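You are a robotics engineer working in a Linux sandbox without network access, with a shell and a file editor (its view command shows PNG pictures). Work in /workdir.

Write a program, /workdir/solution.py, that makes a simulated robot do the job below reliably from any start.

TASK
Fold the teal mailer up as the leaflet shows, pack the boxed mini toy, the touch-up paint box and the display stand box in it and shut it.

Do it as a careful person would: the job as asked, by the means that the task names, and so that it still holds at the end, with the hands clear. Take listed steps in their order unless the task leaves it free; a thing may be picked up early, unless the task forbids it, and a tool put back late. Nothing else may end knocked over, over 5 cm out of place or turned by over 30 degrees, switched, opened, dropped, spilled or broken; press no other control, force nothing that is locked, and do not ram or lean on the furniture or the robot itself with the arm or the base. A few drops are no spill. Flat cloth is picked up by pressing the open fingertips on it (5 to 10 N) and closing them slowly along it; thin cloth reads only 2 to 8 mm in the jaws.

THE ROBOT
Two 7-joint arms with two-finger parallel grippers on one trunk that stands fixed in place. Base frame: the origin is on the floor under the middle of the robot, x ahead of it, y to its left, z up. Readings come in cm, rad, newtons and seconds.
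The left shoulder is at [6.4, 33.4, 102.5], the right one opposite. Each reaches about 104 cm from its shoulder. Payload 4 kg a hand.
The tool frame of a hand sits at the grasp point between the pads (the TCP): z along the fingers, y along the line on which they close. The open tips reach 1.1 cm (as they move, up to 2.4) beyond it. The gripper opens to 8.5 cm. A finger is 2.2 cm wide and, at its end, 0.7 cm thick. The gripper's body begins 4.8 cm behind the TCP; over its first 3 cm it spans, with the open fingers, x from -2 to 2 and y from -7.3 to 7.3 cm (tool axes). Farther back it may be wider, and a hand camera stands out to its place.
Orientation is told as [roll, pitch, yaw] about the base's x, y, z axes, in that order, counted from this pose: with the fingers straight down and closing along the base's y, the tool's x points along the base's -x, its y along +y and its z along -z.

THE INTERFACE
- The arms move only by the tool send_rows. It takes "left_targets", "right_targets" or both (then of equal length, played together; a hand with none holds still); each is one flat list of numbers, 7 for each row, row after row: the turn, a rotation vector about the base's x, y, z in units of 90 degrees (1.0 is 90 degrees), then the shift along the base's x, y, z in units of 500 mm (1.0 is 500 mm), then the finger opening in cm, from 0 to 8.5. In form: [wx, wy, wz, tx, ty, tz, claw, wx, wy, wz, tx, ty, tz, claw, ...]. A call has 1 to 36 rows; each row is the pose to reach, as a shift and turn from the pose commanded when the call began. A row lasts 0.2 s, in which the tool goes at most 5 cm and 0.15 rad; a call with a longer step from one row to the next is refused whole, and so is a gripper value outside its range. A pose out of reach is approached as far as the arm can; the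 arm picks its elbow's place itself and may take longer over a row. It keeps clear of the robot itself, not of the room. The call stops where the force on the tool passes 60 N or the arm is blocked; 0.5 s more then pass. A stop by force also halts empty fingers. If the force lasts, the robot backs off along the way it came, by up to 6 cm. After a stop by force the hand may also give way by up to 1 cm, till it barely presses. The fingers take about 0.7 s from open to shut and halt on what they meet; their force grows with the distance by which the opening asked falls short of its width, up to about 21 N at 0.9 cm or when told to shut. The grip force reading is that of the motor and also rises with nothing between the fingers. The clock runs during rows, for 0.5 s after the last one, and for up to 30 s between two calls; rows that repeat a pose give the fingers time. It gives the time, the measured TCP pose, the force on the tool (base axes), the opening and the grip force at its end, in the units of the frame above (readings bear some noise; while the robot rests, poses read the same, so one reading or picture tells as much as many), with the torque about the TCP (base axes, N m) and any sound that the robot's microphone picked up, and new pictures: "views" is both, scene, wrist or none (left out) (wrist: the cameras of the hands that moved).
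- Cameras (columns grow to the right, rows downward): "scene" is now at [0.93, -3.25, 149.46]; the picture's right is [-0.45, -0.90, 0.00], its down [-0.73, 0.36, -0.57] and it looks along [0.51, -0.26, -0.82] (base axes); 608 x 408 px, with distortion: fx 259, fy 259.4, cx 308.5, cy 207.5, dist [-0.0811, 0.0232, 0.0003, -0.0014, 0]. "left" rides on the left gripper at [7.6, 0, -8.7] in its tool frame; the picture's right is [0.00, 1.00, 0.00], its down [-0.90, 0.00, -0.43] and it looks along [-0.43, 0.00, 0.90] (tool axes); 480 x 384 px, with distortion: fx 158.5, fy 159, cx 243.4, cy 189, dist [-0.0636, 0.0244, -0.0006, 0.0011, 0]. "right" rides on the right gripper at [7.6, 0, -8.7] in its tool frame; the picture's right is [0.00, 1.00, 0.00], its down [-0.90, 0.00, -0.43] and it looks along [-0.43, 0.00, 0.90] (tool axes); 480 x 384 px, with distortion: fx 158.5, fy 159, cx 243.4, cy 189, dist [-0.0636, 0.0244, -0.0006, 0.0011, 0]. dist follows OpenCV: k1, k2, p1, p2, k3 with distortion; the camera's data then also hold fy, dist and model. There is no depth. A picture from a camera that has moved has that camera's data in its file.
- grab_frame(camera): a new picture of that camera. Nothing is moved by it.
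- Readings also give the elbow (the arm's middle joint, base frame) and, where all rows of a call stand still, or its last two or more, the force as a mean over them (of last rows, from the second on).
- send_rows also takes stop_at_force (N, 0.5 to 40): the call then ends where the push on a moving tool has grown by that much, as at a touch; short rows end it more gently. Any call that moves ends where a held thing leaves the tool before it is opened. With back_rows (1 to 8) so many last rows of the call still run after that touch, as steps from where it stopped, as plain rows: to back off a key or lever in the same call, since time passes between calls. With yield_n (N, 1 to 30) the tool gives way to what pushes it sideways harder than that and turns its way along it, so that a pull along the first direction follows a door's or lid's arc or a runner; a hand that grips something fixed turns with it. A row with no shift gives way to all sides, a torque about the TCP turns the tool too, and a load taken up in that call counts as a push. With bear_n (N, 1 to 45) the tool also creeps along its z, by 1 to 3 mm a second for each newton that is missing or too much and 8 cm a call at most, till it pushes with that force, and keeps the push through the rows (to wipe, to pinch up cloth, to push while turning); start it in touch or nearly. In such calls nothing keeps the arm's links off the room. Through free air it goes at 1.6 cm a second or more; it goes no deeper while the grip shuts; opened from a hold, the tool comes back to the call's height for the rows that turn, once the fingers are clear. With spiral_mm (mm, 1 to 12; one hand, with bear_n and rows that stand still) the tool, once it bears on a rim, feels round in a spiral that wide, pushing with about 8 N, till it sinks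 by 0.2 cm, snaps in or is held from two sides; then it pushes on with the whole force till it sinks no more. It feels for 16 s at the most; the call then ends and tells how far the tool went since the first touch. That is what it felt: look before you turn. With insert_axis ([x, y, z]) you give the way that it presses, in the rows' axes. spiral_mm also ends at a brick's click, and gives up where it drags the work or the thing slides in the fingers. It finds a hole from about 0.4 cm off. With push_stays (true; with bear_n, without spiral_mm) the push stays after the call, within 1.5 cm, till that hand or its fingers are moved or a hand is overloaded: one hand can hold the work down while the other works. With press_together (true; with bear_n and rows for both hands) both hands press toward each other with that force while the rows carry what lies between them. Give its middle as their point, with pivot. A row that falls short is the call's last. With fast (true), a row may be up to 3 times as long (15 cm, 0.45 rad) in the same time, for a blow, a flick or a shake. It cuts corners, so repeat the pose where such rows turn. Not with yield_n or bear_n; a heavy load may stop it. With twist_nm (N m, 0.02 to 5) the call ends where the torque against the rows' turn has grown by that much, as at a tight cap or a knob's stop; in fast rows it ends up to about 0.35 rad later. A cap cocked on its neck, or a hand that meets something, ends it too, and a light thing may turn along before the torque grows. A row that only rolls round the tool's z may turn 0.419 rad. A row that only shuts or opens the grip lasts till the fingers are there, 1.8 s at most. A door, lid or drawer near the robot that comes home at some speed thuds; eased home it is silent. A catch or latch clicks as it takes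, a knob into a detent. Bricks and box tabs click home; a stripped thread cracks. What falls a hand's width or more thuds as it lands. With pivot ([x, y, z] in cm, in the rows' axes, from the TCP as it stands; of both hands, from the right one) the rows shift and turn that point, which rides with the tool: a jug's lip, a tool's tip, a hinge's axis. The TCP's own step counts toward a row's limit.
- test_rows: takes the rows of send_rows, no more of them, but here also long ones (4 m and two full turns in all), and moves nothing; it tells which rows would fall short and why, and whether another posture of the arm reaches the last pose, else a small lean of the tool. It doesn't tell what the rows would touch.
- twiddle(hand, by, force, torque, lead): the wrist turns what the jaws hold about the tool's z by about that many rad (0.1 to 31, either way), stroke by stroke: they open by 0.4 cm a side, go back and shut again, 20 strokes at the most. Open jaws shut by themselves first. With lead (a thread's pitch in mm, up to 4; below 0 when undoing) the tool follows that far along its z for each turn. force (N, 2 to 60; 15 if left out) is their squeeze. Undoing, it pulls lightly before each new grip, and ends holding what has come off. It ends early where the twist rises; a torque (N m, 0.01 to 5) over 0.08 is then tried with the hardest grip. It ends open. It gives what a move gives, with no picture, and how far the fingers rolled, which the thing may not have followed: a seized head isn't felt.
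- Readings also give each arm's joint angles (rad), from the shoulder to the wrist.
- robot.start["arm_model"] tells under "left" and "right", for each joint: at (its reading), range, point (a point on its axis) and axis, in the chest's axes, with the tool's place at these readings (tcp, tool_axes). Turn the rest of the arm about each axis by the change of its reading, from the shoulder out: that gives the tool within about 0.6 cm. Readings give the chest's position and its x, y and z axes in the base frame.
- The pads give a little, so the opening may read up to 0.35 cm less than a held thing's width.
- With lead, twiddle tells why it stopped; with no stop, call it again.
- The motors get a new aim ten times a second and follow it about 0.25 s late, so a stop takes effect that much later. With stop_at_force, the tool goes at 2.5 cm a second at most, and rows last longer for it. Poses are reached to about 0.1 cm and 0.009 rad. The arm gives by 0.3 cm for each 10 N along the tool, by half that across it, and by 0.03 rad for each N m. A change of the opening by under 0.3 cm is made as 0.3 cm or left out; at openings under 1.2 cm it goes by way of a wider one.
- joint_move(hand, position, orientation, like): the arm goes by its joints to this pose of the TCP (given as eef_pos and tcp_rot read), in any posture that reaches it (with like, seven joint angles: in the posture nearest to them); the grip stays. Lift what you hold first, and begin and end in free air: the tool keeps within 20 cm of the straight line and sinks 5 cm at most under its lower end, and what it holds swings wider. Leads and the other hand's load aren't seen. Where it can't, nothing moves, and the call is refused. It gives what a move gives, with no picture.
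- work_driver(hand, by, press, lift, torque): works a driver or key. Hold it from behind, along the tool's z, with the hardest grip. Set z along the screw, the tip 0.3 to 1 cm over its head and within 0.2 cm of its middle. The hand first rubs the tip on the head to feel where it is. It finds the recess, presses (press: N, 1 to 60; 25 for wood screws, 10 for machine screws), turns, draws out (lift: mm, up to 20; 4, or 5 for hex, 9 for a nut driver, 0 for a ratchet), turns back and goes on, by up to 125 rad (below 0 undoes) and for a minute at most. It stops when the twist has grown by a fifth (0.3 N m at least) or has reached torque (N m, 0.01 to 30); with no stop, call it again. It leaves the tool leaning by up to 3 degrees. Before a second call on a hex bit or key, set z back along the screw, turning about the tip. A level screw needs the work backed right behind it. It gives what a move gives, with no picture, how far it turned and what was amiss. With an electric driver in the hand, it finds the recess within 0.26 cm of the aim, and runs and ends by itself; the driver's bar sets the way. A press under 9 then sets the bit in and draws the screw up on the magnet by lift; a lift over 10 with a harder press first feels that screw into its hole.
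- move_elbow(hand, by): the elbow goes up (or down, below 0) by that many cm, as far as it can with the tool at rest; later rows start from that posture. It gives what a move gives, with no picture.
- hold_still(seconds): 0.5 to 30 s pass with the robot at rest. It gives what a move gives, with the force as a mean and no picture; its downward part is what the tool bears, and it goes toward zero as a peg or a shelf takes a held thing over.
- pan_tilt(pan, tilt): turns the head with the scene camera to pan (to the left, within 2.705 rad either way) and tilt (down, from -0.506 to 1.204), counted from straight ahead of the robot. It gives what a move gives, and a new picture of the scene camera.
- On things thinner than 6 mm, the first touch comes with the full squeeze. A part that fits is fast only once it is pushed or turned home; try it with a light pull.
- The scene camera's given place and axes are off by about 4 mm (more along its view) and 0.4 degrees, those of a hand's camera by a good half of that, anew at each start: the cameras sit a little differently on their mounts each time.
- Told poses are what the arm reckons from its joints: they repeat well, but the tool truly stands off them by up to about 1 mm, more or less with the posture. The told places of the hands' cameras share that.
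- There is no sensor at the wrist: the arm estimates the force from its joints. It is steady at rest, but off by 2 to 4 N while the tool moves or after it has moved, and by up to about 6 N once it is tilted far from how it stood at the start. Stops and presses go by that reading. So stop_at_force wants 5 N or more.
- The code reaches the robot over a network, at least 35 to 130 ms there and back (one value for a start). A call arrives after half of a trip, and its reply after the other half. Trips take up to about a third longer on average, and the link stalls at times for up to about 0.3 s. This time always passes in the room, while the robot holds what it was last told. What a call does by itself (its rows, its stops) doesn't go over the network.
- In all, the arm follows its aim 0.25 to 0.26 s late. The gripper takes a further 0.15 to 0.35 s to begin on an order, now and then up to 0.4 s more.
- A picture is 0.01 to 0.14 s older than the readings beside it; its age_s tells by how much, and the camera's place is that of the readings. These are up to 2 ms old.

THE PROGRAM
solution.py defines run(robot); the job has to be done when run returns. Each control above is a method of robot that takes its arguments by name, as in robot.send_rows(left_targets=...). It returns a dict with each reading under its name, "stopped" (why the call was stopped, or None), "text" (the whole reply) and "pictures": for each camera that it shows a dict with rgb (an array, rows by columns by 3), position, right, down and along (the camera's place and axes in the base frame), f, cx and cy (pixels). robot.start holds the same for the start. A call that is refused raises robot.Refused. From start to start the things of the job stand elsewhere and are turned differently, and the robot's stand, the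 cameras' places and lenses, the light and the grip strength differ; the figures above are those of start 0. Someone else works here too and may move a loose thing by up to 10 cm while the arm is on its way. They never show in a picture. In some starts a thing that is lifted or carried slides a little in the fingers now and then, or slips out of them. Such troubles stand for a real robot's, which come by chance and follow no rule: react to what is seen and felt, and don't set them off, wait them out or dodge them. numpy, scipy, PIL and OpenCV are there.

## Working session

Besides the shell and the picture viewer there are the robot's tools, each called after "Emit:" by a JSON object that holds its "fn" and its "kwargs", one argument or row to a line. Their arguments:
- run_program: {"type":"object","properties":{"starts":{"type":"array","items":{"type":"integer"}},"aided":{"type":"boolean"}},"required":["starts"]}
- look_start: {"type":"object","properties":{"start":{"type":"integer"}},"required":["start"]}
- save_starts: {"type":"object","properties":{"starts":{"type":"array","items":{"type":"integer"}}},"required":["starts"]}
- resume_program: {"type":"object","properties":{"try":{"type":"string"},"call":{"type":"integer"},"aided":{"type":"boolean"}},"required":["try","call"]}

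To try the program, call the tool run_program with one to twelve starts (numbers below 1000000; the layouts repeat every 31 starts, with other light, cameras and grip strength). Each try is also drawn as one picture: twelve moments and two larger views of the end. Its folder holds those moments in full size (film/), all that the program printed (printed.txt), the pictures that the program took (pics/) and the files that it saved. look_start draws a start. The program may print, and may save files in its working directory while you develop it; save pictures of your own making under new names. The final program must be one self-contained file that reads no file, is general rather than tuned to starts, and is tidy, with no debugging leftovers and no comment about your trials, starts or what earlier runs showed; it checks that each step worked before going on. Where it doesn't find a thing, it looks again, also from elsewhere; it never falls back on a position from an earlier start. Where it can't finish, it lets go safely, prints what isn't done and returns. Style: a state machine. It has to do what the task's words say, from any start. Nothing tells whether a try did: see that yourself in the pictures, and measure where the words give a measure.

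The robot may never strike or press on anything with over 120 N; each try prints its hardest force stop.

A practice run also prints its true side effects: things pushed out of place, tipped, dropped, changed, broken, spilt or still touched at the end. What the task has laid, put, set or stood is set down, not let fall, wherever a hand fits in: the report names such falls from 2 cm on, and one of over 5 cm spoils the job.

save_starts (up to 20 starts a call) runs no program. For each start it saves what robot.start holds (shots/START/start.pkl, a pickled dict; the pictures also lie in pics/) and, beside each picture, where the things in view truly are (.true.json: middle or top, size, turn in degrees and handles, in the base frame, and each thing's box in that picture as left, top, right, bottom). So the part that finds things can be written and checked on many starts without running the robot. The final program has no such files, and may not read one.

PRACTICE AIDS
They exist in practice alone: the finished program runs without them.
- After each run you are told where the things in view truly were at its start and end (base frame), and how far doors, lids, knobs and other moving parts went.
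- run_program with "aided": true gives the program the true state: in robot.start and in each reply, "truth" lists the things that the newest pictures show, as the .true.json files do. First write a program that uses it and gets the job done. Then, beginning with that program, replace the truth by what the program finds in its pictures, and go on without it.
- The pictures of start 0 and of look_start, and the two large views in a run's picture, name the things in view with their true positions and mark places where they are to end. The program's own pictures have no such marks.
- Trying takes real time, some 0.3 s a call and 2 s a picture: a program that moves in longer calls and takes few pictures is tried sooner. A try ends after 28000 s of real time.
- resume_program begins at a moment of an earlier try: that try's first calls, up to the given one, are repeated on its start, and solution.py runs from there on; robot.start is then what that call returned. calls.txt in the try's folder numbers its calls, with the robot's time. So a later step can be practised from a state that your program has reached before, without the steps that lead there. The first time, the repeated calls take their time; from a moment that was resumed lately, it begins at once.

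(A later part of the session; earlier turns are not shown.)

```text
truly, at the start (base frame, cm): teal mailer middle [56.8, -7.8, 74.1], turned -44.0 degrees; boxed mini toy middle [53.8, 30.2, 75.3], turned -170.0 degrees; teal mailer inside top [57.0, -7.5, 74.3], turned -44.0 degrees; touch-up paint box middle [80.0, -8.4, 74.9], turned -113.0 degrees; display stand box middle [91.9, -12.6, 74.8], turned 61.0 degrees; teal mailer right front ear middle [58.9, -22.6, 74.1], turned to -0.0 degrees (shut 90.0, open 0.0); teal mailer front wall middle [50.3, -14.5, 74.1], turned to 0.0 degrees (shut 90.0, open 0.0); teal mailer right outer wall middle [65.8, -16.5, 74.1], turned to 0.0 degrees (shut 90.0, open 0.0); teal mailer right wall top middle [68.3, -18.9, 74.1], turned to 0.0 degrees (shut 90.0, open 0.0); teal mailer right inner wall middle [70.8, -21.2, 74.1], turned to 0.0 degrees (shut 90.0, open 0.0); teal mailer right back ear middle [71.6, -9.3, 74.1], turned to 0.0 degrees (shut 90.0, open 0.0); teal mailer left front ear middle [41.9, -6.3, 74.1], turned to -0.0 degrees (shut 90.0, open 0.0); teal mailer left lid wing middle [62.0, 12.9, 74.1], turned to 0.0 degrees (shut 90.0, open 0.0); teal mailer left back ear middle [54.6, 6.9, 74.1], turned to 0.0 degrees (shut 90.0, open 0.0); teal mailer left inner wall middle [42.8, 5.6, 74.1], turned to 0.0 degrees (shut 90.0, open 0.0); teal mailer back wall middle [63.2, -1.1, 74.1], turned to -0.0 degrees (shut 90.0, open 0.0)
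truly, at the end (base frame, cm): teal mailer left wall top middle [50.5, 3.1, 80.4], turned to 94.1 degrees (shut 90.0, open 0.0); teal mailer right wall top middle [55.8, -14.2, 80.4], turned to 93.6 degrees (shut 90.0, open 0.0); teal mailer left outer wall middle [50.4, 3.4, 77.3], turned to 89.6 degrees (shut 90.0, open 0.0); teal mailer left lid wing middle [50.6, 2.3, 78.0], turned to 88.3 degrees (shut 90.0, open 0.0); teal mailer left inner wall middle [50.6, 2.7, 77.3], turned to 85.9 degrees (shut 90.0, open 0.0); teal mailer right outer wall middle [55.9, -14.5, 77.3], turned to 89.6 degrees (shut 90.0, open 0.0); teal mailer right lid wing middle [55.5, -13.4, 78.0], turned to 89.0 degrees (shut 90.0, open 0.0); teal mailer right inner wall middle [55.7, -13.8, 77.3], turned to 85.7 degrees (shut 90.0, open 0.0); teal mailer tuck flap middle [47.5, -7.3, 77.5], turned to 90.1 degrees (shut 90.0, open 0.0); teal mailer front wall middle [47.2, -7.4, 77.3], turned to 89.1 degrees (shut 90.0, open 0.0); teal mailer lid middle [53.2, -5.6, 80.4], turned to 89.6 degrees (shut 90.0, open 0.0); teal mailer back wall middle [58.9, -3.8, 77.3], turned to 91.2 degrees (shut 90.0, open 0.0); mailer leaflet middle [80.9, 27.5, 88.2], turned -46.0 degrees; light switch rocker middle [83.7, 34.2, 119.3], turned to 7.0 degrees (shut -7.0, open 7.0)
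truly, parts that move: teal mailer right front ear turns from 90 (shut) to 0 (open) degrees: -0 at the start, -21.5 to 149.5 on the way, 89.5 at the end; teal mailer front wall turns from 90 (shut) to 0 (open) degrees: 0 at the start, 0 to 144.1 on the way, 89.1 at the end; teal mailer right outer wall turns from 90 (shut) to 0 (open) degrees: 0 at the start, -0.2 to 90.2 on the way, 89.6 at the end; teal mailer right wall top turns from 90 (shut) to 0 (open) degrees: 0 at the start, -0.4 to 97.6 on the way, 93.6 at the end; teal mailer right inner wall turns from 90 (shut) to 0 (open) degrees: 0 at the start, 0 to 101.1 on the way, 85.7 at the end; teal mailer right back ear turns from 90 (shut) to 0 (open) degrees: 0 at the start, -53.8 to 140.8 on the way, 89.5 at the end; teal mailer left front ear turns from 90 (shut) to 0 (open) degrees: -0 at the start, -21.5 to 148.9 on the way, 89.5 at the end; teal mailer left lid wing turns from 90 (shut) to 0 (open) degrees: 0 at the start, 0 to 143.6 on the way, 88.3 at the end
clear the way: the display stand box is not where it seemed to be
clear the way: the display stand box is not where it seemed to be
The mailer is folded, packed and shut.

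start 36: the program ran to its end; ended at 885 s after 394 calls; force stops 0; side effects: none; picture: runs/058_start36/film.png
truly, at the start (base frame, cm): teal mailer middle [57.5, -13.7, 74.1], turned -84.0 degrees; boxed mini toy middle [67.0, 12.6, 75.3], turned -14.0 degrees; teal mailer inside top [57.9, -13.7, 74.3], turned -84.0 degrees; touch-up paint box middle [86.7, -25.9, 74.9], turned -122.0 degrees; display stand box middle [96.4, -22.0, 74.8], turned 49.0 degrees; teal mailer left inner wall middle [55.4, 5.6, 74.1], turned to 0.0 degrees (shut 90.0, open 0.0); teal mailer left wall top middle [55.8, 2.2, 74.1], turned to 0.0 degrees (shut 90.0, open 0.0); teal mailer left outer wall middle [56.2, -1.3, 74.1], turned to 0.0 degrees (shut 90.0, open 0.0); teal mailer left front ear middle [47.2, -3.0, 74.1], turned to -0.0 degrees (shut 90.0, open 0.0); teal mailer left back ear middle [65.4, -1.1, 74.1], turned to 0.0 degrees (shut 90.0, open 0.0); teal mailer right front ear middle [49.7, -26.4, 74.1], turned to -0.0 degrees (shut 90.0, open 0.0); teal mailer left lid wing middle [74.8, -1.3, 74.1], turned to 0.0 degrees (shut 90.0, open 0.0); teal mailer right wall top middle [59.3, -29.6, 74.1], turned to 0.0 degrees (shut 90.0, open 0.0); teal mailer right outer wall middle [58.9, -26.2, 74.1], turned to 0.0 degrees (shut 90.0, open 0.0); teal mailer right inner wall middle [59.6, -33.0, 74.1], turned to 0.0 degrees (shut 90.0, open 0.0); teal mailer front wall middle [48.3, -14.7, 74.1], turned to 0.0 degrees (shut 90.0, open 0.0)
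truly, at the end (base frame, cm): teal mailer left wall top middle [52.0, -2.4, 80.4], turned to 93.9 degrees (shut 90.0, open 0.0); teal mailer right wall top middle [56.9, -19.7, 80.4], turned to 93.6 degrees (shut 90.0, open 0.0); teal mailer left outer wall middle [51.9, -2.1, 77.3], turned to 89.6 degrees (shut 90.0, open 0.0); teal mailer left lid wing middle [52.2, -3.1, 77.9], turned to 88.1 degrees (shut 90.0, open 0.0); teal mailer left inner wall middle [52.1, -2.7, 77.3], turned to 86.3 degrees (shut 90.0, open 0.0); teal mailer right outer wall middle [57.0, -20.1, 77.3], turned to 89.6 degrees (shut 90.0, open 0.0); teal mailer right lid wing middle [56.7, -19.0, 77.9], turned to 89.0 degrees (shut 90.0, open 0.0); teal mailer right inner wall middle [56.8, -19.4, 77.3], turned to 85.7 degrees (shut 90.0, open 0.0); teal mailer front wall middle [48.5, -12.7, 77.3], turned to 89.2 degrees (shut 90.0, open 0.0); teal mailer tuck flap middle [48.8, -12.6, 77.3], turned to 89.0 degrees (shut 90.0, open 0.0); teal mailer lid middle [54.5, -11.1, 80.3], turned to 90.6 degrees (shut 90.0, open 0.0); teal mailer back wall middle [60.3, -9.4, 77.3], turned to 91.2 degrees (shut 90.0, open 0.0); mailer leaflet middle [87.2, 14.4, 88.2], turned -45.0 degrees; light switch rocker middle [87.2, 23.6, 119.3], turned to 7.0 degrees (shut -7.0, open 7.0)
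truly, parts that move: teal mailer left inner wall turns from 90 (shut) to 0 (open) degrees: 0 at the start, 0 to 108.9 on the way, 86.3 at the end; teal mailer left wall top turns from 90 (shut) to 0 (open) degrees: 0 at the start, -0.4 to 94.1 on the way, 93.9 at the end; teal mailer left outer wall turns from 90 (shut) to 0 (open) degrees: 0 at the start, 0 to 90.4 on the way, 89.6 at the end; teal mailer left front ear turns from 90 (shut) to 0 (open) degrees: -0 at the start, -17.8 to 148.6 on the way, 89.5 at the end; teal mailer left back ear turns from 90 (shut) to 0 (open) degrees: 0 at the start, -49.5 to 141.6 on the way, 89.5 at the end; teal mailer right front ear turns from 90 (shut) to 0 (open) degrees: -0 at the start, -17.8 to 147.5 on the way, 89.5 at the end; teal mailer left lid wing turns from 90 (shut) to 0 (open) degrees: 0 at the start, 0 to 141.7 on the way, 88.1 at the end; teal mailer right wall top turns from 90 (shut) to 0 (open) degrees: 0 at the start, -0.4 to 97.6 on the way, 93.6 at the end
clear the way: the item has slipped in the fingers
The mailer is folded, packed and shut.

start 26: the program ran to its end; ended at 1118 s after 477 calls; force stops 0; side effects: none; picture: runs/058_start26/film.png
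truly, at the start (base frame, cm): teal mailer middle [56.0, -17.0, 74.1], turned -29.0 degrees; boxed mini toy middle [41.5, 5.8, 75.3], turned 70.0 degrees; teal mailer inside top [56.2, -16.6, 74.3], turned -29.0 degrees; touch-up paint box middle [86.6, -10.1, 74.9], turned -51.0 degrees; display stand box middle [90.2, -28.5, 74.8], turned 112.0 degrees; teal mailer front wall middle [51.5, -25.1, 74.1], turned to 0.0 degrees (shut 90.0, open 0.0); teal mailer right front ear middle [61.9, -30.7, 74.1], turned to -0.0 degrees (shut 90.0, open 0.0); teal mailer left lid wing middle [55.8, 4.4, 74.1], turned to 0.0 degrees (shut 90.0, open 0.0); teal mailer left back ear middle [50.2, -3.3, 74.1], turned to 0.0 degrees (shut 90.0, open 0.0); teal mailer left front ear middle [41.3, -19.3, 74.1], turned to -0.0 degrees (shut 90.0, open 0.0); teal mailer left inner wall middle [39.1, -7.6, 74.1], turned to 0.0 degrees (shut 90.0, open 0.0); teal mailer left wall top middle [42.1, -9.2, 74.1], turned to 0.0 degrees (shut 90.0, open 0.0); teal mailer right outer wall middle [67.0, -23.0, 74.1], turned to 0.0 degrees (shut 90.0, open 0.0); teal mailer left outer wall middle [45.1, -10.9, 74.1], turned to 0.0 degrees (shut 90.0, open 0.0); teal mailer right wall top middle [70.0, -24.7, 74.1], turned to 0.0 degrees (shut 90.0, open 0.0); teal mailer right inner wall middle [73.0, -26.4, 74.1], turned to 0.0 degrees (shut 90.0, open 0.0)
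truly, at the end (base frame, cm): teal mailer left wall top middle [52.6, 0.8, 80.4], turned to 94.0 degrees (shut 90.0, open 0.0); teal mailer right wall top middle [57.3, -16.6, 80.4], turned to 93.5 degrees (shut 90.0, open 0.0); teal mailer left outer wall middle [52.5, 1.1, 77.3], turned to 89.6 degrees (shut 90.0, open 0.0); teal mailer left lid wing middle [52.7, 0.1, 78.0], turned to 88.3 degrees (shut 90.0, open 0.0); teal mailer left inner wall middle [52.6, 0.5, 77.3], turned to 86.0 degrees (shut 90.0, open 0.0); teal mailer right outer wall middle [57.4, -16.9, 77.3], turned to 89.6 degrees (shut 90.0, open 0.0); teal mailer right lid wing middle [57.1, -15.8, 78.0], turned to 89.0 degrees (shut 90.0, open 0.0); teal mailer right inner wall middle [57.2, -16.2, 77.3], turned to 85.8 degrees (shut 90.0, open 0.0); teal mailer front wall middle [49.0, -9.5, 77.3], turned to 89.1 degrees (shut 90.0, open 0.0); teal mailer tuck flap middle [49.3, -9.5, 77.4], turned to 89.7 degrees (shut 90.0, open 0.0); teal mailer lid middle [55.0, -7.9, 80.3], turned to 90.0 degrees (shut 90.0, open 0.0); teal mailer back wall middle [60.8, -6.3, 77.3], turned to 91.2 degrees (shut 90.0, open 0.0); mailer leaflet middle [86.0, 14.5, 88.2], turned -45.0 degrees; light switch rocker middle [87.2, 23.6, 119.3], turned to 7.0 degrees (shut -7.0, open 7.0); door lever middle [57.3, 58.9, 102.1], turned to -0.0 degrees (shut 0.0, open 40.0)
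truly, parts that move: teal mailer front wall turns from 90 (shut) to 0 (open) degrees: 0 at the start, 0 to 143.8 on the way, 89.1 at the end; teal mailer right front ear turns from 90 (shut) to 0 (open) degrees: -0 at the start, -20.7 to 142.9 on the way, 89.5 at the end; teal mailer left lid wing turns from 90 (shut) to 0 (open) degrees: 0 at the start, 0 to 141.5 on the way, 88.3 at the end; teal mailer left back ear turns from 90 (shut) to 0 (open) degrees: 0 at the start, -47.3 to 142 on the way, 89.5 at the end; teal mailer left front ear turns from 90 (shut) to 0 (open) degrees: -0 at the start, -20.7 to 145.9 on the way, 89.5 at the end; teal mailer left inner wall turns from 90 (shut) to 0 (open) degrees: 0 at the start, 0 to 108.9 on the way, 86 at the end; teal mailer left wall top turns from 90 (shut) to 0 (open) degrees: 0 at the start, -0.5 to 97 on the way, 94 at the end; teal mailer right outer wall turns from 90 (shut) to 0 (open) degrees: 0 at the start, -0.4 to 89.9 on the way, 89.6 at the end
clear the way: the boxed mini toy is not in the fingers
clear the way: the boxed mini toy is not where it seemed to be
The mailer is folded, packed and shut.

start 27: the program ran to its end; ended at 858 s after 382 calls; force stops 0; side effects: none; picture: runs/058_start27/film.png
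truly, at the start (base frame, cm): teal mailer middle [53.8, 3.1, 74.1], turned -54.0 degrees; boxed mini toy middle [53.6, 29.6, 75.3], turned -35.0 degrees; teal mailer inside top [54.1, 3.3, 74.3], turned -54.0 degrees; touch-up paint box middle [91.3, -0.9, 74.9], turned -167.0 degrees; display stand box middle [73.5, -21.6, 74.8], turned 116.0 degrees; teal mailer right front ear middle [53.2, -11.8, 74.1], turned to -0.0 degrees (shut 90.0, open 0.0); teal mailer right wall top middle [63.1, -9.9, 74.1], turned to 0.0 degrees (shut 90.0, open 0.0); teal mailer right outer wall middle [61.1, -7.1, 74.1], turned to 0.0 degrees (shut 90.0, open 0.0); teal mailer right inner wall middle [65.1, -12.7, 74.1], turned to 0.0 degrees (shut 90.0, open 0.0); teal mailer front wall middle [46.3, -2.3, 74.1], turned to 0.0 degrees (shut 90.0, open 0.0); teal mailer left inner wall middle [42.5, 18.9, 74.1], turned to 0.0 degrees (shut 90.0, open 0.0); teal mailer left back ear middle [54.4, 18.0, 74.1], turned to 0.0 degrees (shut 90.0, open 0.0); teal mailer left wall top middle [44.5, 16.1, 74.1], turned to 0.0 degrees (shut 90.0, open 0.0); teal mailer left outer wall middle [46.5, 13.2, 74.1], turned to 0.0 degrees (shut 90.0, open 0.0); teal mailer left lid wing middle [62.7, 22.5, 74.1], turned to 0.0 degrees (shut 90.0, open 0.0); teal mailer right back ear middle [68.1, -1.1, 74.1], turned to 0.0 degrees (shut 90.0, open 0.0)
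truly, at the end (base frame, cm): teal mailer left wall top middle [51.5, 9.6, 80.4], turned to 93.0 degrees (shut 90.0, open 0.0); teal mailer right wall top middle [56.8, -7.7, 80.4], turned to 94.3 degrees (shut 90.0, open 0.0); teal mailer left outer wall middle [51.4, 9.9, 77.3], turned to 89.6 degrees (shut 90.0, open 0.0); teal mailer left lid wing middle [51.8, 8.8, 77.9], turned to 89.0 degrees (shut 90.0, open 0.0); teal mailer left inner wall middle [51.7, 9.2, 77.3], turned to 86.3 degrees (shut 90.0, open 0.0); teal mailer right outer wall middle [56.9, -8.0, 77.3], turned to 89.6 degrees (shut 90.0, open 0.0); teal mailer right lid wing middle [56.6, -7.0, 77.9], turned to 88.6 degrees (shut 90.0, open 0.0); teal mailer right inner wall middle [56.7, -7.3, 77.3], turned to 85.5 degrees (shut 90.0, open 0.0); teal mailer lid middle [54.2, 1.0, 80.3], turned to 90.6 degrees (shut 90.0, open 0.0); teal mailer front wall middle [48.2, -0.8, 77.3], turned to 89.2 degrees (shut 90.0, open 0.0); teal mailer tuck flap middle [48.5, -0.8, 77.3], turned to 89.0 degrees (shut 90.0, open 0.0); teal mailer back wall middle [60.0, 2.7, 77.3], turned to 91.2 degrees (shut 90.0, open 0.0); mailer leaflet middle [83.5, 32.3, 88.2], turned -45.0 degrees
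truly, parts that move: teal mailer right front ear turns from 90 (shut) to 0 (open) degrees: -0 at the start, -19.6 to 147.9 on the way, 89.5 at the end; teal mailer right wall top turns from 90 (shut) to 0 (open) degrees: 0 at the start, -0.4 to 97.2 on the way, 94.3 at the end; teal mailer right outer wall turns from 90 (shut) to 0 (open) degrees: 0 at the start, 0 to 90.4 on the way, 89.6 at the end; teal mailer right inner wall turns from 90 (shut) to 0 (open) degrees: 0 at the start, 0 to 106.2 on the way, 85.5 at the end; teal mailer front wall turns from 90 (shut) to 0 (open) degrees: 0 at the start, 0 to 143.4 on the way, 89.2 at the end; teal mailer left inner wall turns from 90 (shut) to 0 (open) degrees: 0 at the start, 0 to 109.5 on the way, 86.3 at the end; teal mailer left back ear turns from 90 (shut) to 0 (open) degrees: 0 at the start, -41.1 to 141.7 on the way, 89.5 at the end; teal mailer left wall top turns from 90 (shut) to 0 (open) degrees: 0 at the start, -0.5 to 94 on the way, 93 at the end
The mailer is folded, packed and shut.

start 28: the program ran to its end; ended at 965 s after 427 calls; force stops 0; side effects: none; picture: runs/058_start28/film.png
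truly, at the start (base frame, cm): teal mailer middle [53.3, -9.3, 74.1], turned -54.0 degrees; boxed mini toy middle [49.7, 17.6, 75.3], turned -81.0 degrees; teal mailer inside top [53.6, -9.1, 74.3], turned -54.0 degrees; touch-up paint box middle [87.8, -5.2, 74.9], turned 45.0 degrees; display stand box middle [73.6, -18.6, 74.8], turned 49.0 degrees; teal mailer right front ear middle [52.6, -24.2, 74.1], turned to -0.0 degrees (shut 90.0, open 0.0); teal mailer front wall middle [45.7, -14.7, 74.1], turned to 0.0 degrees (shut 90.0, open 0.0); teal mailer right outer wall middle [60.5, -19.5, 74.1], turned to 0.0 degrees (shut 90.0, open 0.0); teal mailer right wall top middle [62.6, -22.3, 74.1], turned to 0.0 degrees (shut 90.0, open 0.0); teal mailer right inner wall middle [64.5, -25.1, 74.1], turned to 0.0 degrees (shut 90.0, open 0.0); teal mailer left inner wall middle [42.0, 6.5, 74.1], turned to 0.0 degrees (shut 90.0, open 0.0); teal mailer left wall top middle [44.0, 3.7, 74.1], turned to 0.0 degrees (shut 90.0, open 0.0); teal mailer left back ear middle [53.9, 5.6, 74.1], turned to 0.0 degrees (shut 90.0, open 0.0); teal mailer left outer wall middle [46.0, 0.9, 74.1], turned to 0.0 degrees (shut 90.0, open 0.0); teal mailer left front ear middle [39.0, -5.1, 74.1], turned to -0.0 degrees (shut 90.0, open 0.0); teal mailer right back ear middle [67.5, -13.5, 74.1], turned to 0.0 degrees (shut 90.0, open 0.0)
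truly, at the end (base frame, cm): teal mailer left wall top middle [51.5, 3.2, 80.4], turned to 94.0 degrees (shut 90.0, open 0.0); teal mailer right wall top middle [55.8, -14.3, 80.4], turned to 93.8 degrees (shut 90.0, open 0.0); teal mailer left outer wall middle [51.4, 3.5, 77.3], turned to 89.6 degrees (shut 90.0, open 0.0); teal mailer left lid wing middle [51.6, 2.4, 78.1], turned to 88.2 degrees (shut 90.0, open 0.0); teal mailer left inner wall middle [51.6, 2.9, 77.3], turned to 86.1 degrees (shut 90.0, open 0.0); teal mailer right outer wall middle [55.9, -14.7, 77.3], turned to 89.6 degrees (shut 90.0, open 0.0); teal mailer right lid wing middle [55.6, -13.6, 78.1], turned to 89.0 degrees (shut 90.0, open 0.0); teal mailer right inner wall middle [55.7, -14.0, 77.3], turned to 85.6 degrees (shut 90.0, open 0.0); teal mailer tuck flap middle [47.9, -7.0, 77.6], turned to 90.7 degrees (shut 90.0, open 0.0); teal mailer front wall middle [47.6, -7.0, 77.3], turned to 89.2 degrees (shut 90.0, open 0.0); teal mailer lid middle [53.7, -5.6, 80.4], turned to 88.9 degrees (shut 90.0, open 0.0); teal mailer back wall middle [59.6, -4.1, 77.3], turned to 91.2 degrees (shut 90.0, open 0.0); mailer leaflet middle [82.5, 25.1, 88.2], turned -45.0 degrees; light switch rocker middle [83.7, 34.2, 119.3], turned to 7.0 degrees (shut -7.0, open 7.0)
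truly, parts that move: teal mailer right front ear turns from 90 (shut) to 0 (open) degrees: -0 at the start, -23.2 to 151.5 on the way, 89.5 at the end; teal mailer front wall turns from 90 (shut) to 0 (open) degrees: 0 at the start, 0 to 144.7 on the way, 89.2 at the end; teal mailer right outer wall turns from 90 (shut) to 0 (open) degrees: 0 at the start, 0 to 90 on the way, 89.6 at the end; teal mailer right wall top turns from 90 (shut) to 0 (open) degrees: 0 at the start, -0.4 to 97.7 on the way, 93.8 at the end; teal mailer right inner wall turns from 90 (shut) to 0 (open) degrees: 0 at the start, 0 to 104.1 on the way, 85.6 at the end; teal mailer left inner wall turns from 90 (shut) to 0 (open) degrees: 0 at the start, 0 to 105.2 on the way, 86.1 at the end; teal mailer left wall top turns from 90 (shut) to 0 (open) degrees: 0 at the start, -0.5 to 97.5 on the way, 94 at the end; teal mailer left back ear turns from 90 (shut) to 0 (open) degrees: 0 at the start, -50.3 to 143.5 on the way, 89.5 at the end
The mailer is folded, packed and shut.

start 29: the program ran to its end; ended at 878 s after 372 calls; force stops 0; side effects: none; picture: runs/058_start29/film.png
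truly, at the start (base frame, cm): teal mailer middle [52.0, -2.3, 74.1], turned -49.0 degrees; boxed mini toy middle [54.9, 26.4, 75.3], turned -94.0 degrees; teal mailer inside top [52.3, -2.1, 74.3], turned -49.0 degrees; touch-up paint box middle [82.7, -4.3, 74.9], turned 77.0 degrees; display stand box middle [78.0, -16.8, 74.8], turned 107.0 degrees; teal mailer left back ear middle [51.1, 12.5, 74.1], turned to 0.0 degrees (shut 90.0, open 0.0); teal mailer left lid wing middle [59.0, 17.8, 74.1], turned to 0.0 degrees (shut 90.0, open 0.0); teal mailer left inner wall middle [39.2, 12.2, 74.1], turned to 0.0 degrees (shut 90.0, open 0.0); teal mailer left wall top middle [41.5, 9.7, 74.1], turned to 0.0 degrees (shut 90.0, open 0.0); teal mailer left outer wall middle [43.8, 7.0, 74.1], turned to 0.0 degrees (shut 90.0, open 0.0); teal mailer right front ear middle [52.9, -17.2, 74.1], turned to -0.0 degrees (shut 90.0, open 0.0); teal mailer back wall middle [59.0, 3.8, 74.1], turned to -0.0 degrees (shut 90.0, open 0.0); teal mailer lid middle [65.9, 9.9, 74.1], turned to -0.0 degrees (shut 90.0, open 0.0); teal mailer front wall middle [45.1, -8.5, 74.1], turned to 0.0 degrees (shut 90.0, open 0.0); teal mailer right wall top middle [62.6, -14.3, 74.1], turned to 0.0 degrees (shut 90.0, open 0.0); teal mailer right outer wall middle [60.3, -11.7, 74.1], turned to 0.0 degrees (shut 90.0, open 0.0)
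truly, at the end (base frame, cm): teal mailer left wall top middle [50.1, 3.5, 80.4], turned to 94.2 degrees (shut 90.0, open 0.0); teal mailer right wall top middle [55.2, -13.8, 80.4], turned to 93.6 degrees (shut 90.0, open 0.0); teal mailer left outer wall middle [50.0, 3.8, 77.3], turned to 89.6 degrees (shut 90.0, open 0.0); teal mailer left lid wing middle [50.4, 2.8, 77.9], turned to 88.6 degrees (shut 90.0, open 0.0); teal mailer left inner wall middle [50.2, 3.2, 77.3], turned to 85.5 degrees (shut 90.0, open 0.0); teal mailer right outer wall middle [55.3, -14.1, 77.3], turned to 89.6 degrees (shut 90.0, open 0.0); teal mailer right lid wing middle [55.0, -13.0, 77.9], turned to 89.0 degrees (shut 90.0, open 0.0); teal mailer right inner wall middle [55.1, -13.4, 77.3], turned to 85.7 degrees (shut 90.0, open 0.0); teal mailer front wall middle [46.7, -6.9, 77.3], turned to 89.2 degrees (shut 90.0, open 0.0); teal mailer lid middle [52.7, -5.1, 80.2], turned to 90.8 degrees (shut 90.0, open 0.0); teal mailer back wall middle [58.5, -3.4, 77.3], turned to 91.2 degrees (shut 90.0, open 0.0); mailer leaflet middle [85.8, 22.4, 88.2], turned -45.0 degrees
truly, parts that move: teal mailer left back ear turns from 90 (shut) to 0 (open) degrees: 0 at the start, -46.3 to 141.5 on the way, 89.5 at the end; teal mailer left lid wing turns from 90 (shut) to 0 (open) degrees: 0 at the start, 0 to 142.7 on the way, 88.6 at the end; teal mailer left inner wall turns from 90 (shut) to 0 (open) degrees: 0 at the start, 0 to 108.8 on the way, 85.5 at the end; teal mailer left wall top turns from 90 (shut) to 0 (open) degrees: 0 at the start, -0.5 to 94.3 on the way, 94.2 at the end; teal mailer left outer wall turns from 90 (shut) to 0 (open) degrees: 0 at the start, 0 to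 90.4 on the way, 89.6 at the end; teal mailer right front ear turns from 90 (shut) to 0 (open) degrees: -0 at the start, -21.6 to 149.3 on the way, 89.5 at the end; teal mailer back wall turns from 90 (shut) to 0 (open) degrees: -0 at the start, -0 to 152.8 on the way, 91.2 at the end; teal mailer lid turns from 90 (shut) to 0 (open) degrees: -0 at the start, -4.3 to 90.8 on the way, 90.8 at the end
The mailer is folded, packed and shut.

start 30: the program ran to its end; ended at 890 s after 388 calls; force stops 0; side effects: none; picture: runs/058_start30/film.png
truly, at the start (base frame, cm): teal mailer middle [54.6, -2.5, 74.1], turned -35.0 degrees; boxed mini toy middle [56.1, 30.0, 75.3], turned -165.0 degrees; teal mailer inside top [54.8, -2.2, 74.3], turned -35.0 degrees; touch-up paint box middle [76.7, -24.7, 74.9], turned -116.0 degrees; display stand box middle [80.5, -6.8, 74.8], turned -128.0 degrees; teal mailer left lid wing middle [56.8, 18.7, 74.1], turned to 0.0 degrees (shut 90.0, open 0.0); teal mailer left back ear middle [50.3, 11.8, 74.1], turned to 0.0 degrees (shut 90.0, open 0.0); teal mailer left wall top middle [41.6, 6.8, 74.1], turned to 0.0 degrees (shut 90.0, open 0.0); teal mailer left inner wall middle [38.8, 8.7, 74.1], turned to 0.0 degrees (shut 90.0, open 0.0); teal mailer left outer wall middle [44.4, 4.7, 74.1], turned to 0.0 degrees (shut 90.0, open 0.0); teal mailer lid middle [65.3, 12.5, 74.1], turned to -0.0 degrees (shut 90.0, open 0.0); teal mailer back wall middle [60.0, 5.1, 74.1], turned to -0.0 degrees (shut 90.0, open 0.0); teal mailer tuck flap middle [70.4, 19.7, 74.1], turned to -0.0 degrees (shut 90.0, open 0.0); teal mailer right front ear middle [58.9, -16.8, 74.1], turned to -0.0 degrees (shut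 90.0, open 0.0); teal mailer front wall middle [49.2, -10.1, 74.1], turned to 0.0 degrees (shut 90.0, open 0.0); teal mailer left front ear middle [39.7, -3.2, 74.1], turned to -0.0 degrees (shut 90.0, open 0.0)
truly, at the end (base frame, cm): teal mailer left wall top middle [50.4, 3.8, 80.4], turned to 94.2 degrees (shut 90.0, open 0.0); teal mailer right wall top middle [55.4, -13.6, 80.4], turned to 93.6 degrees (shut 90.0, open 0.0); teal mailer left outer wall middle [50.3, 4.1, 77.3], turned to 89.6 degrees (shut 90.0, open 0.0); teal mailer left lid wing middle [50.6, 3.0, 78.0], turned to 89.0 degrees (shut 90.0, open 0.0); teal mailer left inner wall middle [50.5, 3.4, 77.3], turned to 85.1 degrees (shut 90.0, open 0.0); teal mailer right outer wall middle [55.5, -13.9, 77.3], turned to 89.6 degrees (shut 90.0, open 0.0); teal mailer right lid wing middle [55.2, -12.8, 78.0], turned to 89.0 degrees (shut 90.0, open 0.0); teal mailer right inner wall middle [55.3, -13.2, 77.3], turned to 85.7 degrees (shut 90.0, open 0.0); teal mailer tuck flap middle [47.3, -6.5, 77.5], turned to 90.0 degrees (shut 90.0, open 0.0); teal mailer front wall middle [47.0, -6.6, 77.3], turned to 89.1 degrees (shut 90.0, open 0.0); teal mailer lid middle [53.0, -4.9, 80.4], turned to 89.6 degrees (shut 90.0, open 0.0); teal mailer back wall middle [58.8, -3.2, 77.3], turned to 91.2 degrees (shut 90.0, open 0.0); mailer leaflet middle [83.9, 23.9, 88.2], turned -47.0 degrees
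truly, parts that move: teal mailer left lid wing turns from 90 (shut) to 0 (open) degrees: 0 at the start, 0 to 144.3 on the way, 89 at the end; teal mailer left back ear turns from 90 (shut) to 0 (open) degrees: 0 at the start, -55.5 to 140.6 on the way, 89.5 at the end; teal mailer left wall top turns from 90 (shut) to 0 (open) degrees: 0 at the start, -0.6 to 97.3 on the way, 94.2 at the end; teal mailer left inner wall turns from 90 (shut) to 0 (open) degrees: 0 at the start, 0 to 102.2 on the way, 85.1 at the end; teal mailer left outer wall turns from 90 (shut) to 0 (open) degrees: 0 at the start, 0 to 90.4 on the way, 89.6 at the end; teal mailer lid turns from 90 (shut) to 0 (open) degrees: -0 at the start, -4.3 to 89.6 on the way, 89.6 at the end; teal mailer back wall turns from 90 (shut) to 0 (open) degrees: -0 at the start, -0 to 155.4 on the way, 91.2 at the end; teal mailer tuck flap turns from 90 (shut) to 0 (open) degrees: -0 at the start, -0 to 111 on the way, 90 at the end
pack: the display stand box is not where it seemed to be
The mailer is folded, packed and shut.

start 39: the program ran to its end; ended at 940 s after 392 calls; force stops 0; side effects: none; picture: runs/058_start39/film.png
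truly, at the start (base frame, cm): teal mailer middle [55.3, -8.6, 74.1], turned -75.0 degrees; boxed mini toy middle [57.7, 24.3, 75.3], turned 82.0 degrees; teal mailer inside top [55.7, -8.5, 74.3], turned -75.0 degrees; touch-up paint box middle [89.9, -12.0, 74.9], turned -131.0 degrees; display stand box middle [94.2, -0.7, 74.8], turned -158.0 degrees; teal mailer left inner wall middle [50.2, 10.1, 74.1], turned to 0.0 degrees (shut 90.0, open 0.0); teal mailer right front ear middle [49.5, -22.4, 74.1], turned to -0.0 degrees (shut 90.0, open 0.0); teal mailer left wall top middle [51.1, 6.8, 74.1], turned to 0.0 degrees (shut 90.0, open 0.0); teal mailer right outer wall middle [58.5, -20.7, 74.1], turned to 0.0 degrees (shut 90.0, open 0.0); teal mailer right wall top middle [59.4, -24.1, 74.1], turned to 0.0 degrees (shut 90.0, open 0.0); teal mailer right inner wall middle [60.3, -27.4, 74.1], turned to 0.0 degrees (shut 90.0, open 0.0); teal mailer front wall middle [46.3, -11.0, 74.1], turned to 0.0 degrees (shut 90.0, open 0.0); teal mailer left outer wall middle [52.0, 3.4, 74.1], turned to 0.0 degrees (shut 90.0, open 0.0); teal mailer left back ear middle [61.1, 5.1, 74.1], turned to 0.0 degrees (shut 90.0, open 0.0); teal mailer left front ear middle [43.4, 0.3, 74.1], turned to -0.0 degrees (shut 90.0, open 0.0); teal mailer right back ear middle [67.2, -17.6, 74.1], turned to 0.0 degrees (shut 90.0, open 0.0)
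truly, at the end (base frame, cm): teal mailer left wall top middle [52.5, 6.2, 80.4], turned to 94.1 degrees (shut 90.0, open 0.0); teal mailer right wall top middle [54.8, -11.7, 80.4], turned to 93.6 degrees (shut 90.0, open 0.0); teal mailer left outer wall middle [52.5, 6.5, 77.3], turned to 89.6 degrees (shut 90.0, open 0.0); teal mailer left lid wing middle [52.5, 5.4, 78.1], turned to 88.7 degrees (shut 90.0, open 0.0); teal mailer left inner wall middle [52.6, 5.9, 77.3], turned to 85.5 degrees (shut 90.0, open 0.0); teal mailer right outer wall middle [54.8, -12.0, 77.3], turned to 89.6 degrees (shut 90.0, open 0.0); teal mailer right lid wing middle [54.6, -10.9, 78.1], turned to 89.0 degrees (shut 90.0, open 0.0); teal mailer right inner wall middle [54.7, -11.3, 77.3], turned to 85.7 degrees (shut 90.0, open 0.0); teal mailer lid middle [53.7, -2.7, 80.5], turned to 88.7 degrees (shut 90.0, open 0.0); teal mailer tuck flap middle [47.8, -3.5, 77.7], turned to 90.9 degrees (shut 90.0, open 0.0); teal mailer front wall middle [47.5, -3.5, 77.3], turned to 89.2 degrees (shut 90.0, open 0.0); teal mailer back wall middle [59.7, -2.0, 77.3], turned to 91.2 degrees (shut 90.0, open 0.0); mailer leaflet middle [82.5, 25.1, 88.2], turned -45.0 degrees; light switch rocker middle [83.7, 34.2, 119.3], turned to 7.0 degrees (shut -7.0, open 7.0)
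truly, parts that move: teal mailer left inner wall turns from 90 (shut) to 0 (open) degrees: 0 at the start, 0 to 109.7 on the way, 85.5 at the end; teal mailer right front ear turns from 90 (shut) to 0 (open) degrees: -0 at the start, -17.9 to 149.2 on the way, 89.5 at the end; teal mailer left wall top turns from 90 (shut) to 0 (open) degrees: 0 at the start, -0.6 to 95.1 on the way, 94.1 at the end; teal mailer right outer wall turns from 90 (shut) to 0 (open) degrees: 0 at the start, -0.5 to 90.3 on the way, 89.6 at the end; teal mailer right wall top turns from 90 (shut) to 0 (open) degrees: 0 at the start, -0.4 to 97.7 on the way, 93.6 at the end; teal mailer right inner wall turns from 90 (shut) to 0 (open) degrees: 0 at the start, 0 to 104.8 on the way, 85.7 at the end; teal mailer front wall turns from 90 (shut) to 0 (open) degrees: 0 at the start, 0 to 142.8 on the way, 89.2 at the end; teal mailer left outer wall turns from 90 (shut) to 0 (open) degrees: 0 at the start, 0 to 90.4 on the way, 89.6 at the end
The mailer is folded, packed and shut.
```

```bash
cd /workdir; cat dev_tail.py | head -70; cat lg.py; python3 lg.py 058_start42 | cut -c1-220 | head -70
```

```text
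# ================================================================ DEVELOPMENT ONLY
import base64, pickle, time, traceback
RESUME = None
STOP_AT = None
#HOOK
LOG = open('log.txt', 'w')
def log(*a):
    print(*a, file=LOG, flush=True)
def f1(v, n=1):
    return '[' + ' '.join(f'{x:.{n}f}' for x in np.ravel(v)) + ']'
TRUE = {'front': 'front wall', 'back': 'back wall', 'lid': 'lid', 'flap': 'lid flap'}
for _s in SIDES:
    for _a, _b in (('front ear', 'front ear'), ('back ear', 'back ear'), ('outer', 'outer wall'), ('top', 'wall top'), ('inner', 'inner wall'), ('wing', 'lid wing')):
        TRUE[_a, _s] = HAND[_s] + ' ' + _b
def short(k):
    return k if isinstance(k, str) else ''.join(w[0] for w in k[0].split()) + 'RL'[k[1] < 0]
JOINTS = []
class Spy:
    def __init__(s, robot, n):
        s._r, s.start, s.Refused, s.n, s.truth, s.job, s.t = robot, robot.start, robot.Refused, n, {}, None, 0
        s.see(robot.start)
    def see(s, r):
        s.t = r.get('time_s', s.t)
        for t in r.get('truth') or []:
            s.truth[t['name']] = dict(t, n=s.n)
    def __getattr__(s, name):
        f = getattr(s._r, name)
        def call(**k):
            who = '>'.join(x.name for x in traceback.extract_stack()[:-1] if x.name not in ('run', '<module>', 'wrapped', 'go', 'move') and x.filename == traceback.extract_stack()[-1].filename)
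            try:
                r = f(**k)
            except s.Refused as e:
                log('   REFUSED', who, e); raise
            s.n += 1; s.see(r)
            if name != 'grab_frame':
                o = f'  {s.n} {who}'
                for h in HAND.values():
                    if h + '_targets' in k or name != 'send_rows':
                        R = tool_axes(r[h + '_tcp_rot']); w = r[h + '_gripper_width']; p = vec(r[h + '_eef_pos']) + R[:, 2] * tip_length(w)
                        fr = s.job.frame if s.job and s.job.frame else Frame(0, 0, 0)
                        o += f" {h[0]}{len(k.get(h + '_targets', [])) // 7} p{f1(fr.from_base(p))} F{f1(vec(r[h + '_contact_force']) @ fr.R, 0)} w{w:.2f}"
                        q = vec(r[h + '_joint angles'])
                        JOINTS.append((s.n, h, q))
                        if (np.abs(q) > (2.9, 2.1, 2.9, 2.45, 2.9, 1.95, 2.9)).any(): o += ' Q' + f1(q)
                log(o, *([r['stopped']] if r['stopped'] else []), *[l for l in r['text'].splitlines() if l.startswith('heard')])
            return r
        return call
def report(job, spy):
    if not job.frame: return ''
    o = f'M({job.frame.x:.1f} {job.frame.y:.1f} {job.frame.yaw:.0f})'
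    m = spy.truth.get('teal mailer')
    if m and m['n'] > spy.n - 6:
        o += f" err{f1((vec(job.frame.x, job.frame.y, 0) - (*m['centre'][:2], 0)) @ job.frame.R[:, :2])} {wrap(job.frame.yaw - m['yaw']):.1f}" + (f" tilt{m['tilt']}" if m['tilt'] else '')
    for k, name in TRUE.items():
        t = spy.truth.get('teal mailer ' + name) or (spy.truth.get('teal mailer tuck flap') if k == 'flap' else None)
        est = job.angles.get(k, 0); tr = t['now'] if t and t['n'] > spy.n - 6 else None
        if k in job.loose or (tr is not None and abs(tr - est) > 9):
            o += f' {short(k)}={est:.0f}' + (f'/{tr:.0f}' if tr is not None else '')
    for k, it in job.items.items():
        t = spy.truth.get(k)
        if t and t['n'] > spy.n - 6 and job.state in ('survey', 'clear the way', 'pack'):
            o += f" {k.split()[-2]}{f1(it.frame.origin[:2] - t['centre'][:2])}{wrap(2 * (it.frame.yaw - t['yaw'])) / 2:.0f}"
    for k in job.packed:
        t = spy.truth.get(k)
        if t and m and job.state in ('pack', 'lid place'):
            o += f" {k.split()[-2]}@{f1(Frame(*m['centre'][:2], m['yaw']).from_base(t['centre']))}{wrap(2 * (t['yaw'] - m['yaw'])) / 2:.0f}"
    return o
def freeze(x):
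# python3 lg.py RUN [from to]  : state summary, or calls in range
import sys,glob,re
for r in sys.argv[1].split(','):
    d=(glob.glob(f'runs/{r}')+glob.glob(f'runs/{r}_*'))[0];L=open(d+'/log.txt').read().splitlines();print('#',d)
    if len(sys.argv)==2:
        for l in L:
            if not l.startswith('  ') or ('stopped' in l and not re.search(r'>lift .*held thing',l)) or 'REFUSED' in l or l.startswith('  File'): print(re.sub(r' err\[-?0.[0-2] -?0.[0-2]\] -?0.\d| fit0.9\d| [fb]e[RL]=0/-\d+| t[RL]=90/8\d|; the commanded.*| t\d+(?= M)','',l)[:170])
    else:
        a,b=int(sys.argv[2]),int(sys.argv[3]);n=0
        for l in L:
            m=re.match(r'  (\d+) ',l)
            if m: n=int(m[1])
            if a<=n<=b and ('stand_by' not in l or 'stopped' in l or len(sys.argv)>4): print(re.sub(r'^(  \d+ )\w+>?',r'\1',l).replace('approach>travel','go')[:190])
# runs/058_start42
== survey 0-9 M(44.9 -46.7 -101) mini[-0.2 0.0]1 paint[0.3 -0.0]-0 stand[0.2 0.0]-3
== clear the way 9-30 M(44.9 -46.7 -101) paint[0.3 -0.0]1 stand[0.2 0.0]-3 mini[-0.1 0.1]-1
  42 clear_the_way>shift_item>park>pick>clasp>grip r5 p[12.0 36.6 1.0] F[0 1 0] w4.96 stopped in row 5 (right hand): the held thing left the tool
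== clear the way 30-52 M(44.9 -46.7 -101) paint[0.3 -0.0]1 mini[-0.0 0.1]-3 stand[0.4 -0.1]-5
  57 overhang>drag r15 p[4.0 1.6 0.9] F[2 1 1] w8.03 stopped in row 4 (right hand): the held thing left the tool
== overhang 52-65 M(38.3 -49.0 -84)
  71 overhang>drag r5 p[2.3 2.4 0.9] F[4 1 1] w7.97 stopped in row 5 (right hand): the held thing left the tool
== overhang 65-78 M(38.3 -49.0 -83)
== back crease 78-96 M(38.0 -48.7 -83) back=29/29
== front wall 96-110 M(39.9 -49.0 -73) front=75/71 back=28/28
== work place 110-123 M(47.2 -29.4 -78) front=74/71 back=28/28
== back wall 123-138 M(47.2 -29.4 -78) err[-0.0 0.3] 0.5 front=74/71 back=89/88 wL=0/10
== back wall 138-153 M(47.1 -29.4 -77) front=74/71 back=91/90 wL=0/10
== ears 153-172 M(46.8 -29.2 -78) front=72/67 back=81/80 feL=10/-1 beL=-30/-20 wL=0/10
== ears 172-192 M(46.9 -29.2 -78) front=75/67 back=80/80 wL=0/10
== side walls 192-233 M(47.1 -29.2 -79) err[-0.1 0.4] -0.8 wR=-4/0 wL=15/10
== side walls 233-259 M(47.2 -29.3 -79) wR=1/0 wL=12/10
== pack 259-285 M(47.2 -29.3 -79) wR=1/0 wL=12/10 paint[0.3 -0.4]3 mini[-0.5 1.2]-15 stand@[4.8 0.5 1.1]6
== pack 285-310 M(47.2 -29.3 -79) wR=1/0 wL=12/10 mini[-0.5 1.3]-14 stand@[4.8 0.5 1.1]6 paint@[-5.0 0.4 1.2]-2
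  329 pack>set_in>put_down r5 p[-0.1 -0.0 1.8] F[0 -1 -1] w4.19 stopped in row 5 (right hand): the force on the tool passed its limit at 60 N (the readings are from after
== pack 310-332 M(47.2 -29.2 -80) wR=1/0 wL=13/10 paint@[-5.0 0.4 1.2]-2 stand@[4.8 0.5 1.1]6 mini@[-0.2 0.1 1.6]0
== pack 332-336 M(47.2 -29.2 -80) wR=1/0 wL=13/10 mini@[-0.2 0.1 1.6]0 paint@[-5.0 0.4 1.2]-2 stand@[4.8 0.5 1.1]6
== wings 336-351 M(47.5 -29.2 -81) err[-0.2 0.5] -1.3 wR=90/84 wL=18/10
== wings 351-366 M(47.7 -29.4 -82) err[-0.1 0.2] -1.3 wR=90/84 wL=83/81
== flap 366-385 M(47.7 -29.5 -83) err[-0.1 0.1] -1.2 flap=54/51
== shut 385-404 M(46.0 -30.0 -92) lid=90/88 flap=90/92
real 1433 s
```

```bash
cd /workdir && grep -v "scenery\|j7\|j5" tmp/mall.txt | cut -c1-200
```

```text
0 calls 272 rows 2924 cpu 57s park mini park paint NOPARK stand fetch stand [-4.  3.] park stand edge(55 -32 -29)r7.1 work(51 -18 -74)r3.7/2.3 Ur Ul
1 calls 248 rows 2323 cpu 37s park paint park stand edge(50 -3 -31)r6.9 work(55 2 -76)r3.5/2.7
2 calls 239 rows 2285 cpu 50s park stand edge(56 -14 -53)r4.8 work(55 -6 -78)r3.9/1.9
3 calls 252 rows 2448 cpu 75s Ul park mini park paint edge(56 -14 -52)r5.2 work(55 -6 -77)r3.5/1.8
4 calls 250 rows 2395 cpu 80s park stand park paint edge(50 -17 -42)r4.6 work(54 -12 -77)r3.5/2.4 Ur
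5 calls 246 rows 2457 cpu 71s NOPARK stand fetch stand [-5.  1.] park stand edge(45 -20 -84)r1.3 work(54 -11 -79)r3.8/4.3
6 calls 263 rows 2562 cpu 91s Ul park mini park stand park paint edge(55 -23 -38)r11.1 work(54 -12 -78)r4.7/2.2 Ur
7 calls 248 rows 2373 cpu 92s park mini park stand edge(59 -16 -62)r4.1 work(56 -6 -77)r3.4/1.2
8 calls 250 rows 2489 cpu 93s park paint park stand edge(46 -12 -75)r2.3 work(54 -5 -75)r3.6/2.1
9 calls 239 rows 2270 cpu 72s park stand edge(49 -9 -40)r3.3 work(53 -6 -75)r3.5/3.2
10 calls 230 rows 2208 cpu 52s edge(50 8 -102)r4.4 work(54 7 -102)r6.1/3.7
11 calls 256 rows 2776 cpu 84s park mini park stand edge(37 -51 -72)r4.7 work(46 -32 -82)r3.2/3.8 Ul
12 calls 247 rows 2642 cpu 61s park stand Ur edge(33 -52 -80)r1.9 work(46 -33 -80)r2.8/2.2 Ul
      r leaflet clear_the_way>shift_item>park>pick 0.4 
13 calls 254 rows 2397 cpu 55s park paint NOPARK stand fetch stand [-3.  4.] park stand edge(53 -12 -44)r5.2 work(55 -5 -74)r3.8/1.3
14 calls 242 rows 2437 cpu 48s park paint edge(53 -19 -49)r4.8 work(52 -13 -74)r3.6/1.7 Ul
15 calls 249 rows 2337 cpu 59s park stand park paint edge(55 -6 -53)r4.3 work(55 2 -78)r3.7/2.7
16 calls 248 rows 2316 cpu 63s park stand park paint edge(51 -7 -21)r10.2 work(56 1 -76)r3.5/1.5
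17 calls 247 rows 2307 cpu 65s park paint park stand edge(52 -4 -40)r5.9 work(55 -1 -75)r3.5/2.0
18 calls 257 rows 2474 cpu 68s park mini park paint edge(56 -3 -26)r11.2 work(57 7 -76)r3.6/0.9 lid (56 11 -86)r0.6/4.0
19 calls 295 rows 3257 cpu 99s park mini park paint NOPARK stand fetch stand [-2. -4.] park stand edge(58 25 -16)r3.4 back(43 28 -91)r-11.7/-4.1 ears(37 30 -136)r-9.9/-6.9 side(45 32 -76)r-11.6/-5.1 U
      l arm-leaflet flap -2.0 
20 calls 232 rows 2240 cpu 44s Ul edge(50 7 -81)r7.8 work(55 5 -81)r4.1/3.6 Ul
21 calls 230 rows 2206 cpu 44s edge(50 2 -72)r5.6 work(55 -1 -77)r4.6/2.1
22 calls 260 rows 2499 cpu 65s park mini park paint edge(54 -5 -50)r4.2 work(56 -2 -75)r3.5/0.9 lid (56 7 -80)r0.1/3.5
23 calls 254 rows 2608 cpu 63s park stand Ul park paint edge(59 -24 -63)r4.7 work(52 -13 -73)r3.4/1.1 Ul
24 calls 253 rows 2542 cpu 50s park paint park stand edge(54 -22 -34)r10.4 work(53 -11 -74)r4.1/1.6 Ur Ul
25 calls 247 rows 2336 cpu 49s park stand park paint edge(55 -14 -40)r9.4 work(54 -4 -75)r3.8/2.1
26 calls 265 rows 2737 cpu 49s park mini park paint park stand edge(52 -21 -29)r9.6 work(53 -13 -74)r3.6/2.1 Ur Ul
27 calls 248 rows 2352 cpu 38s park stand park paint edge(56 -6 -54)r4.1 work(55 -1 -74)r3.6/1.2
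28 calls 266 rows 2492 cpu 57s park mini park stand park paint park stand edge(57 -14 -54)r4.8 work(55 -5 -74)r3.8/1.3
29 calls 242 rows 2387 cpu 50s park paint edge(55 -13 -49)r5.3 work(54 -7 -74)r3.6/1.8 Ul
30 calls 239 rows 2268 cpu 39s park stand edge(48 -9 -35)r4.6 work(54 -4 -75)r3.8/2.1
```

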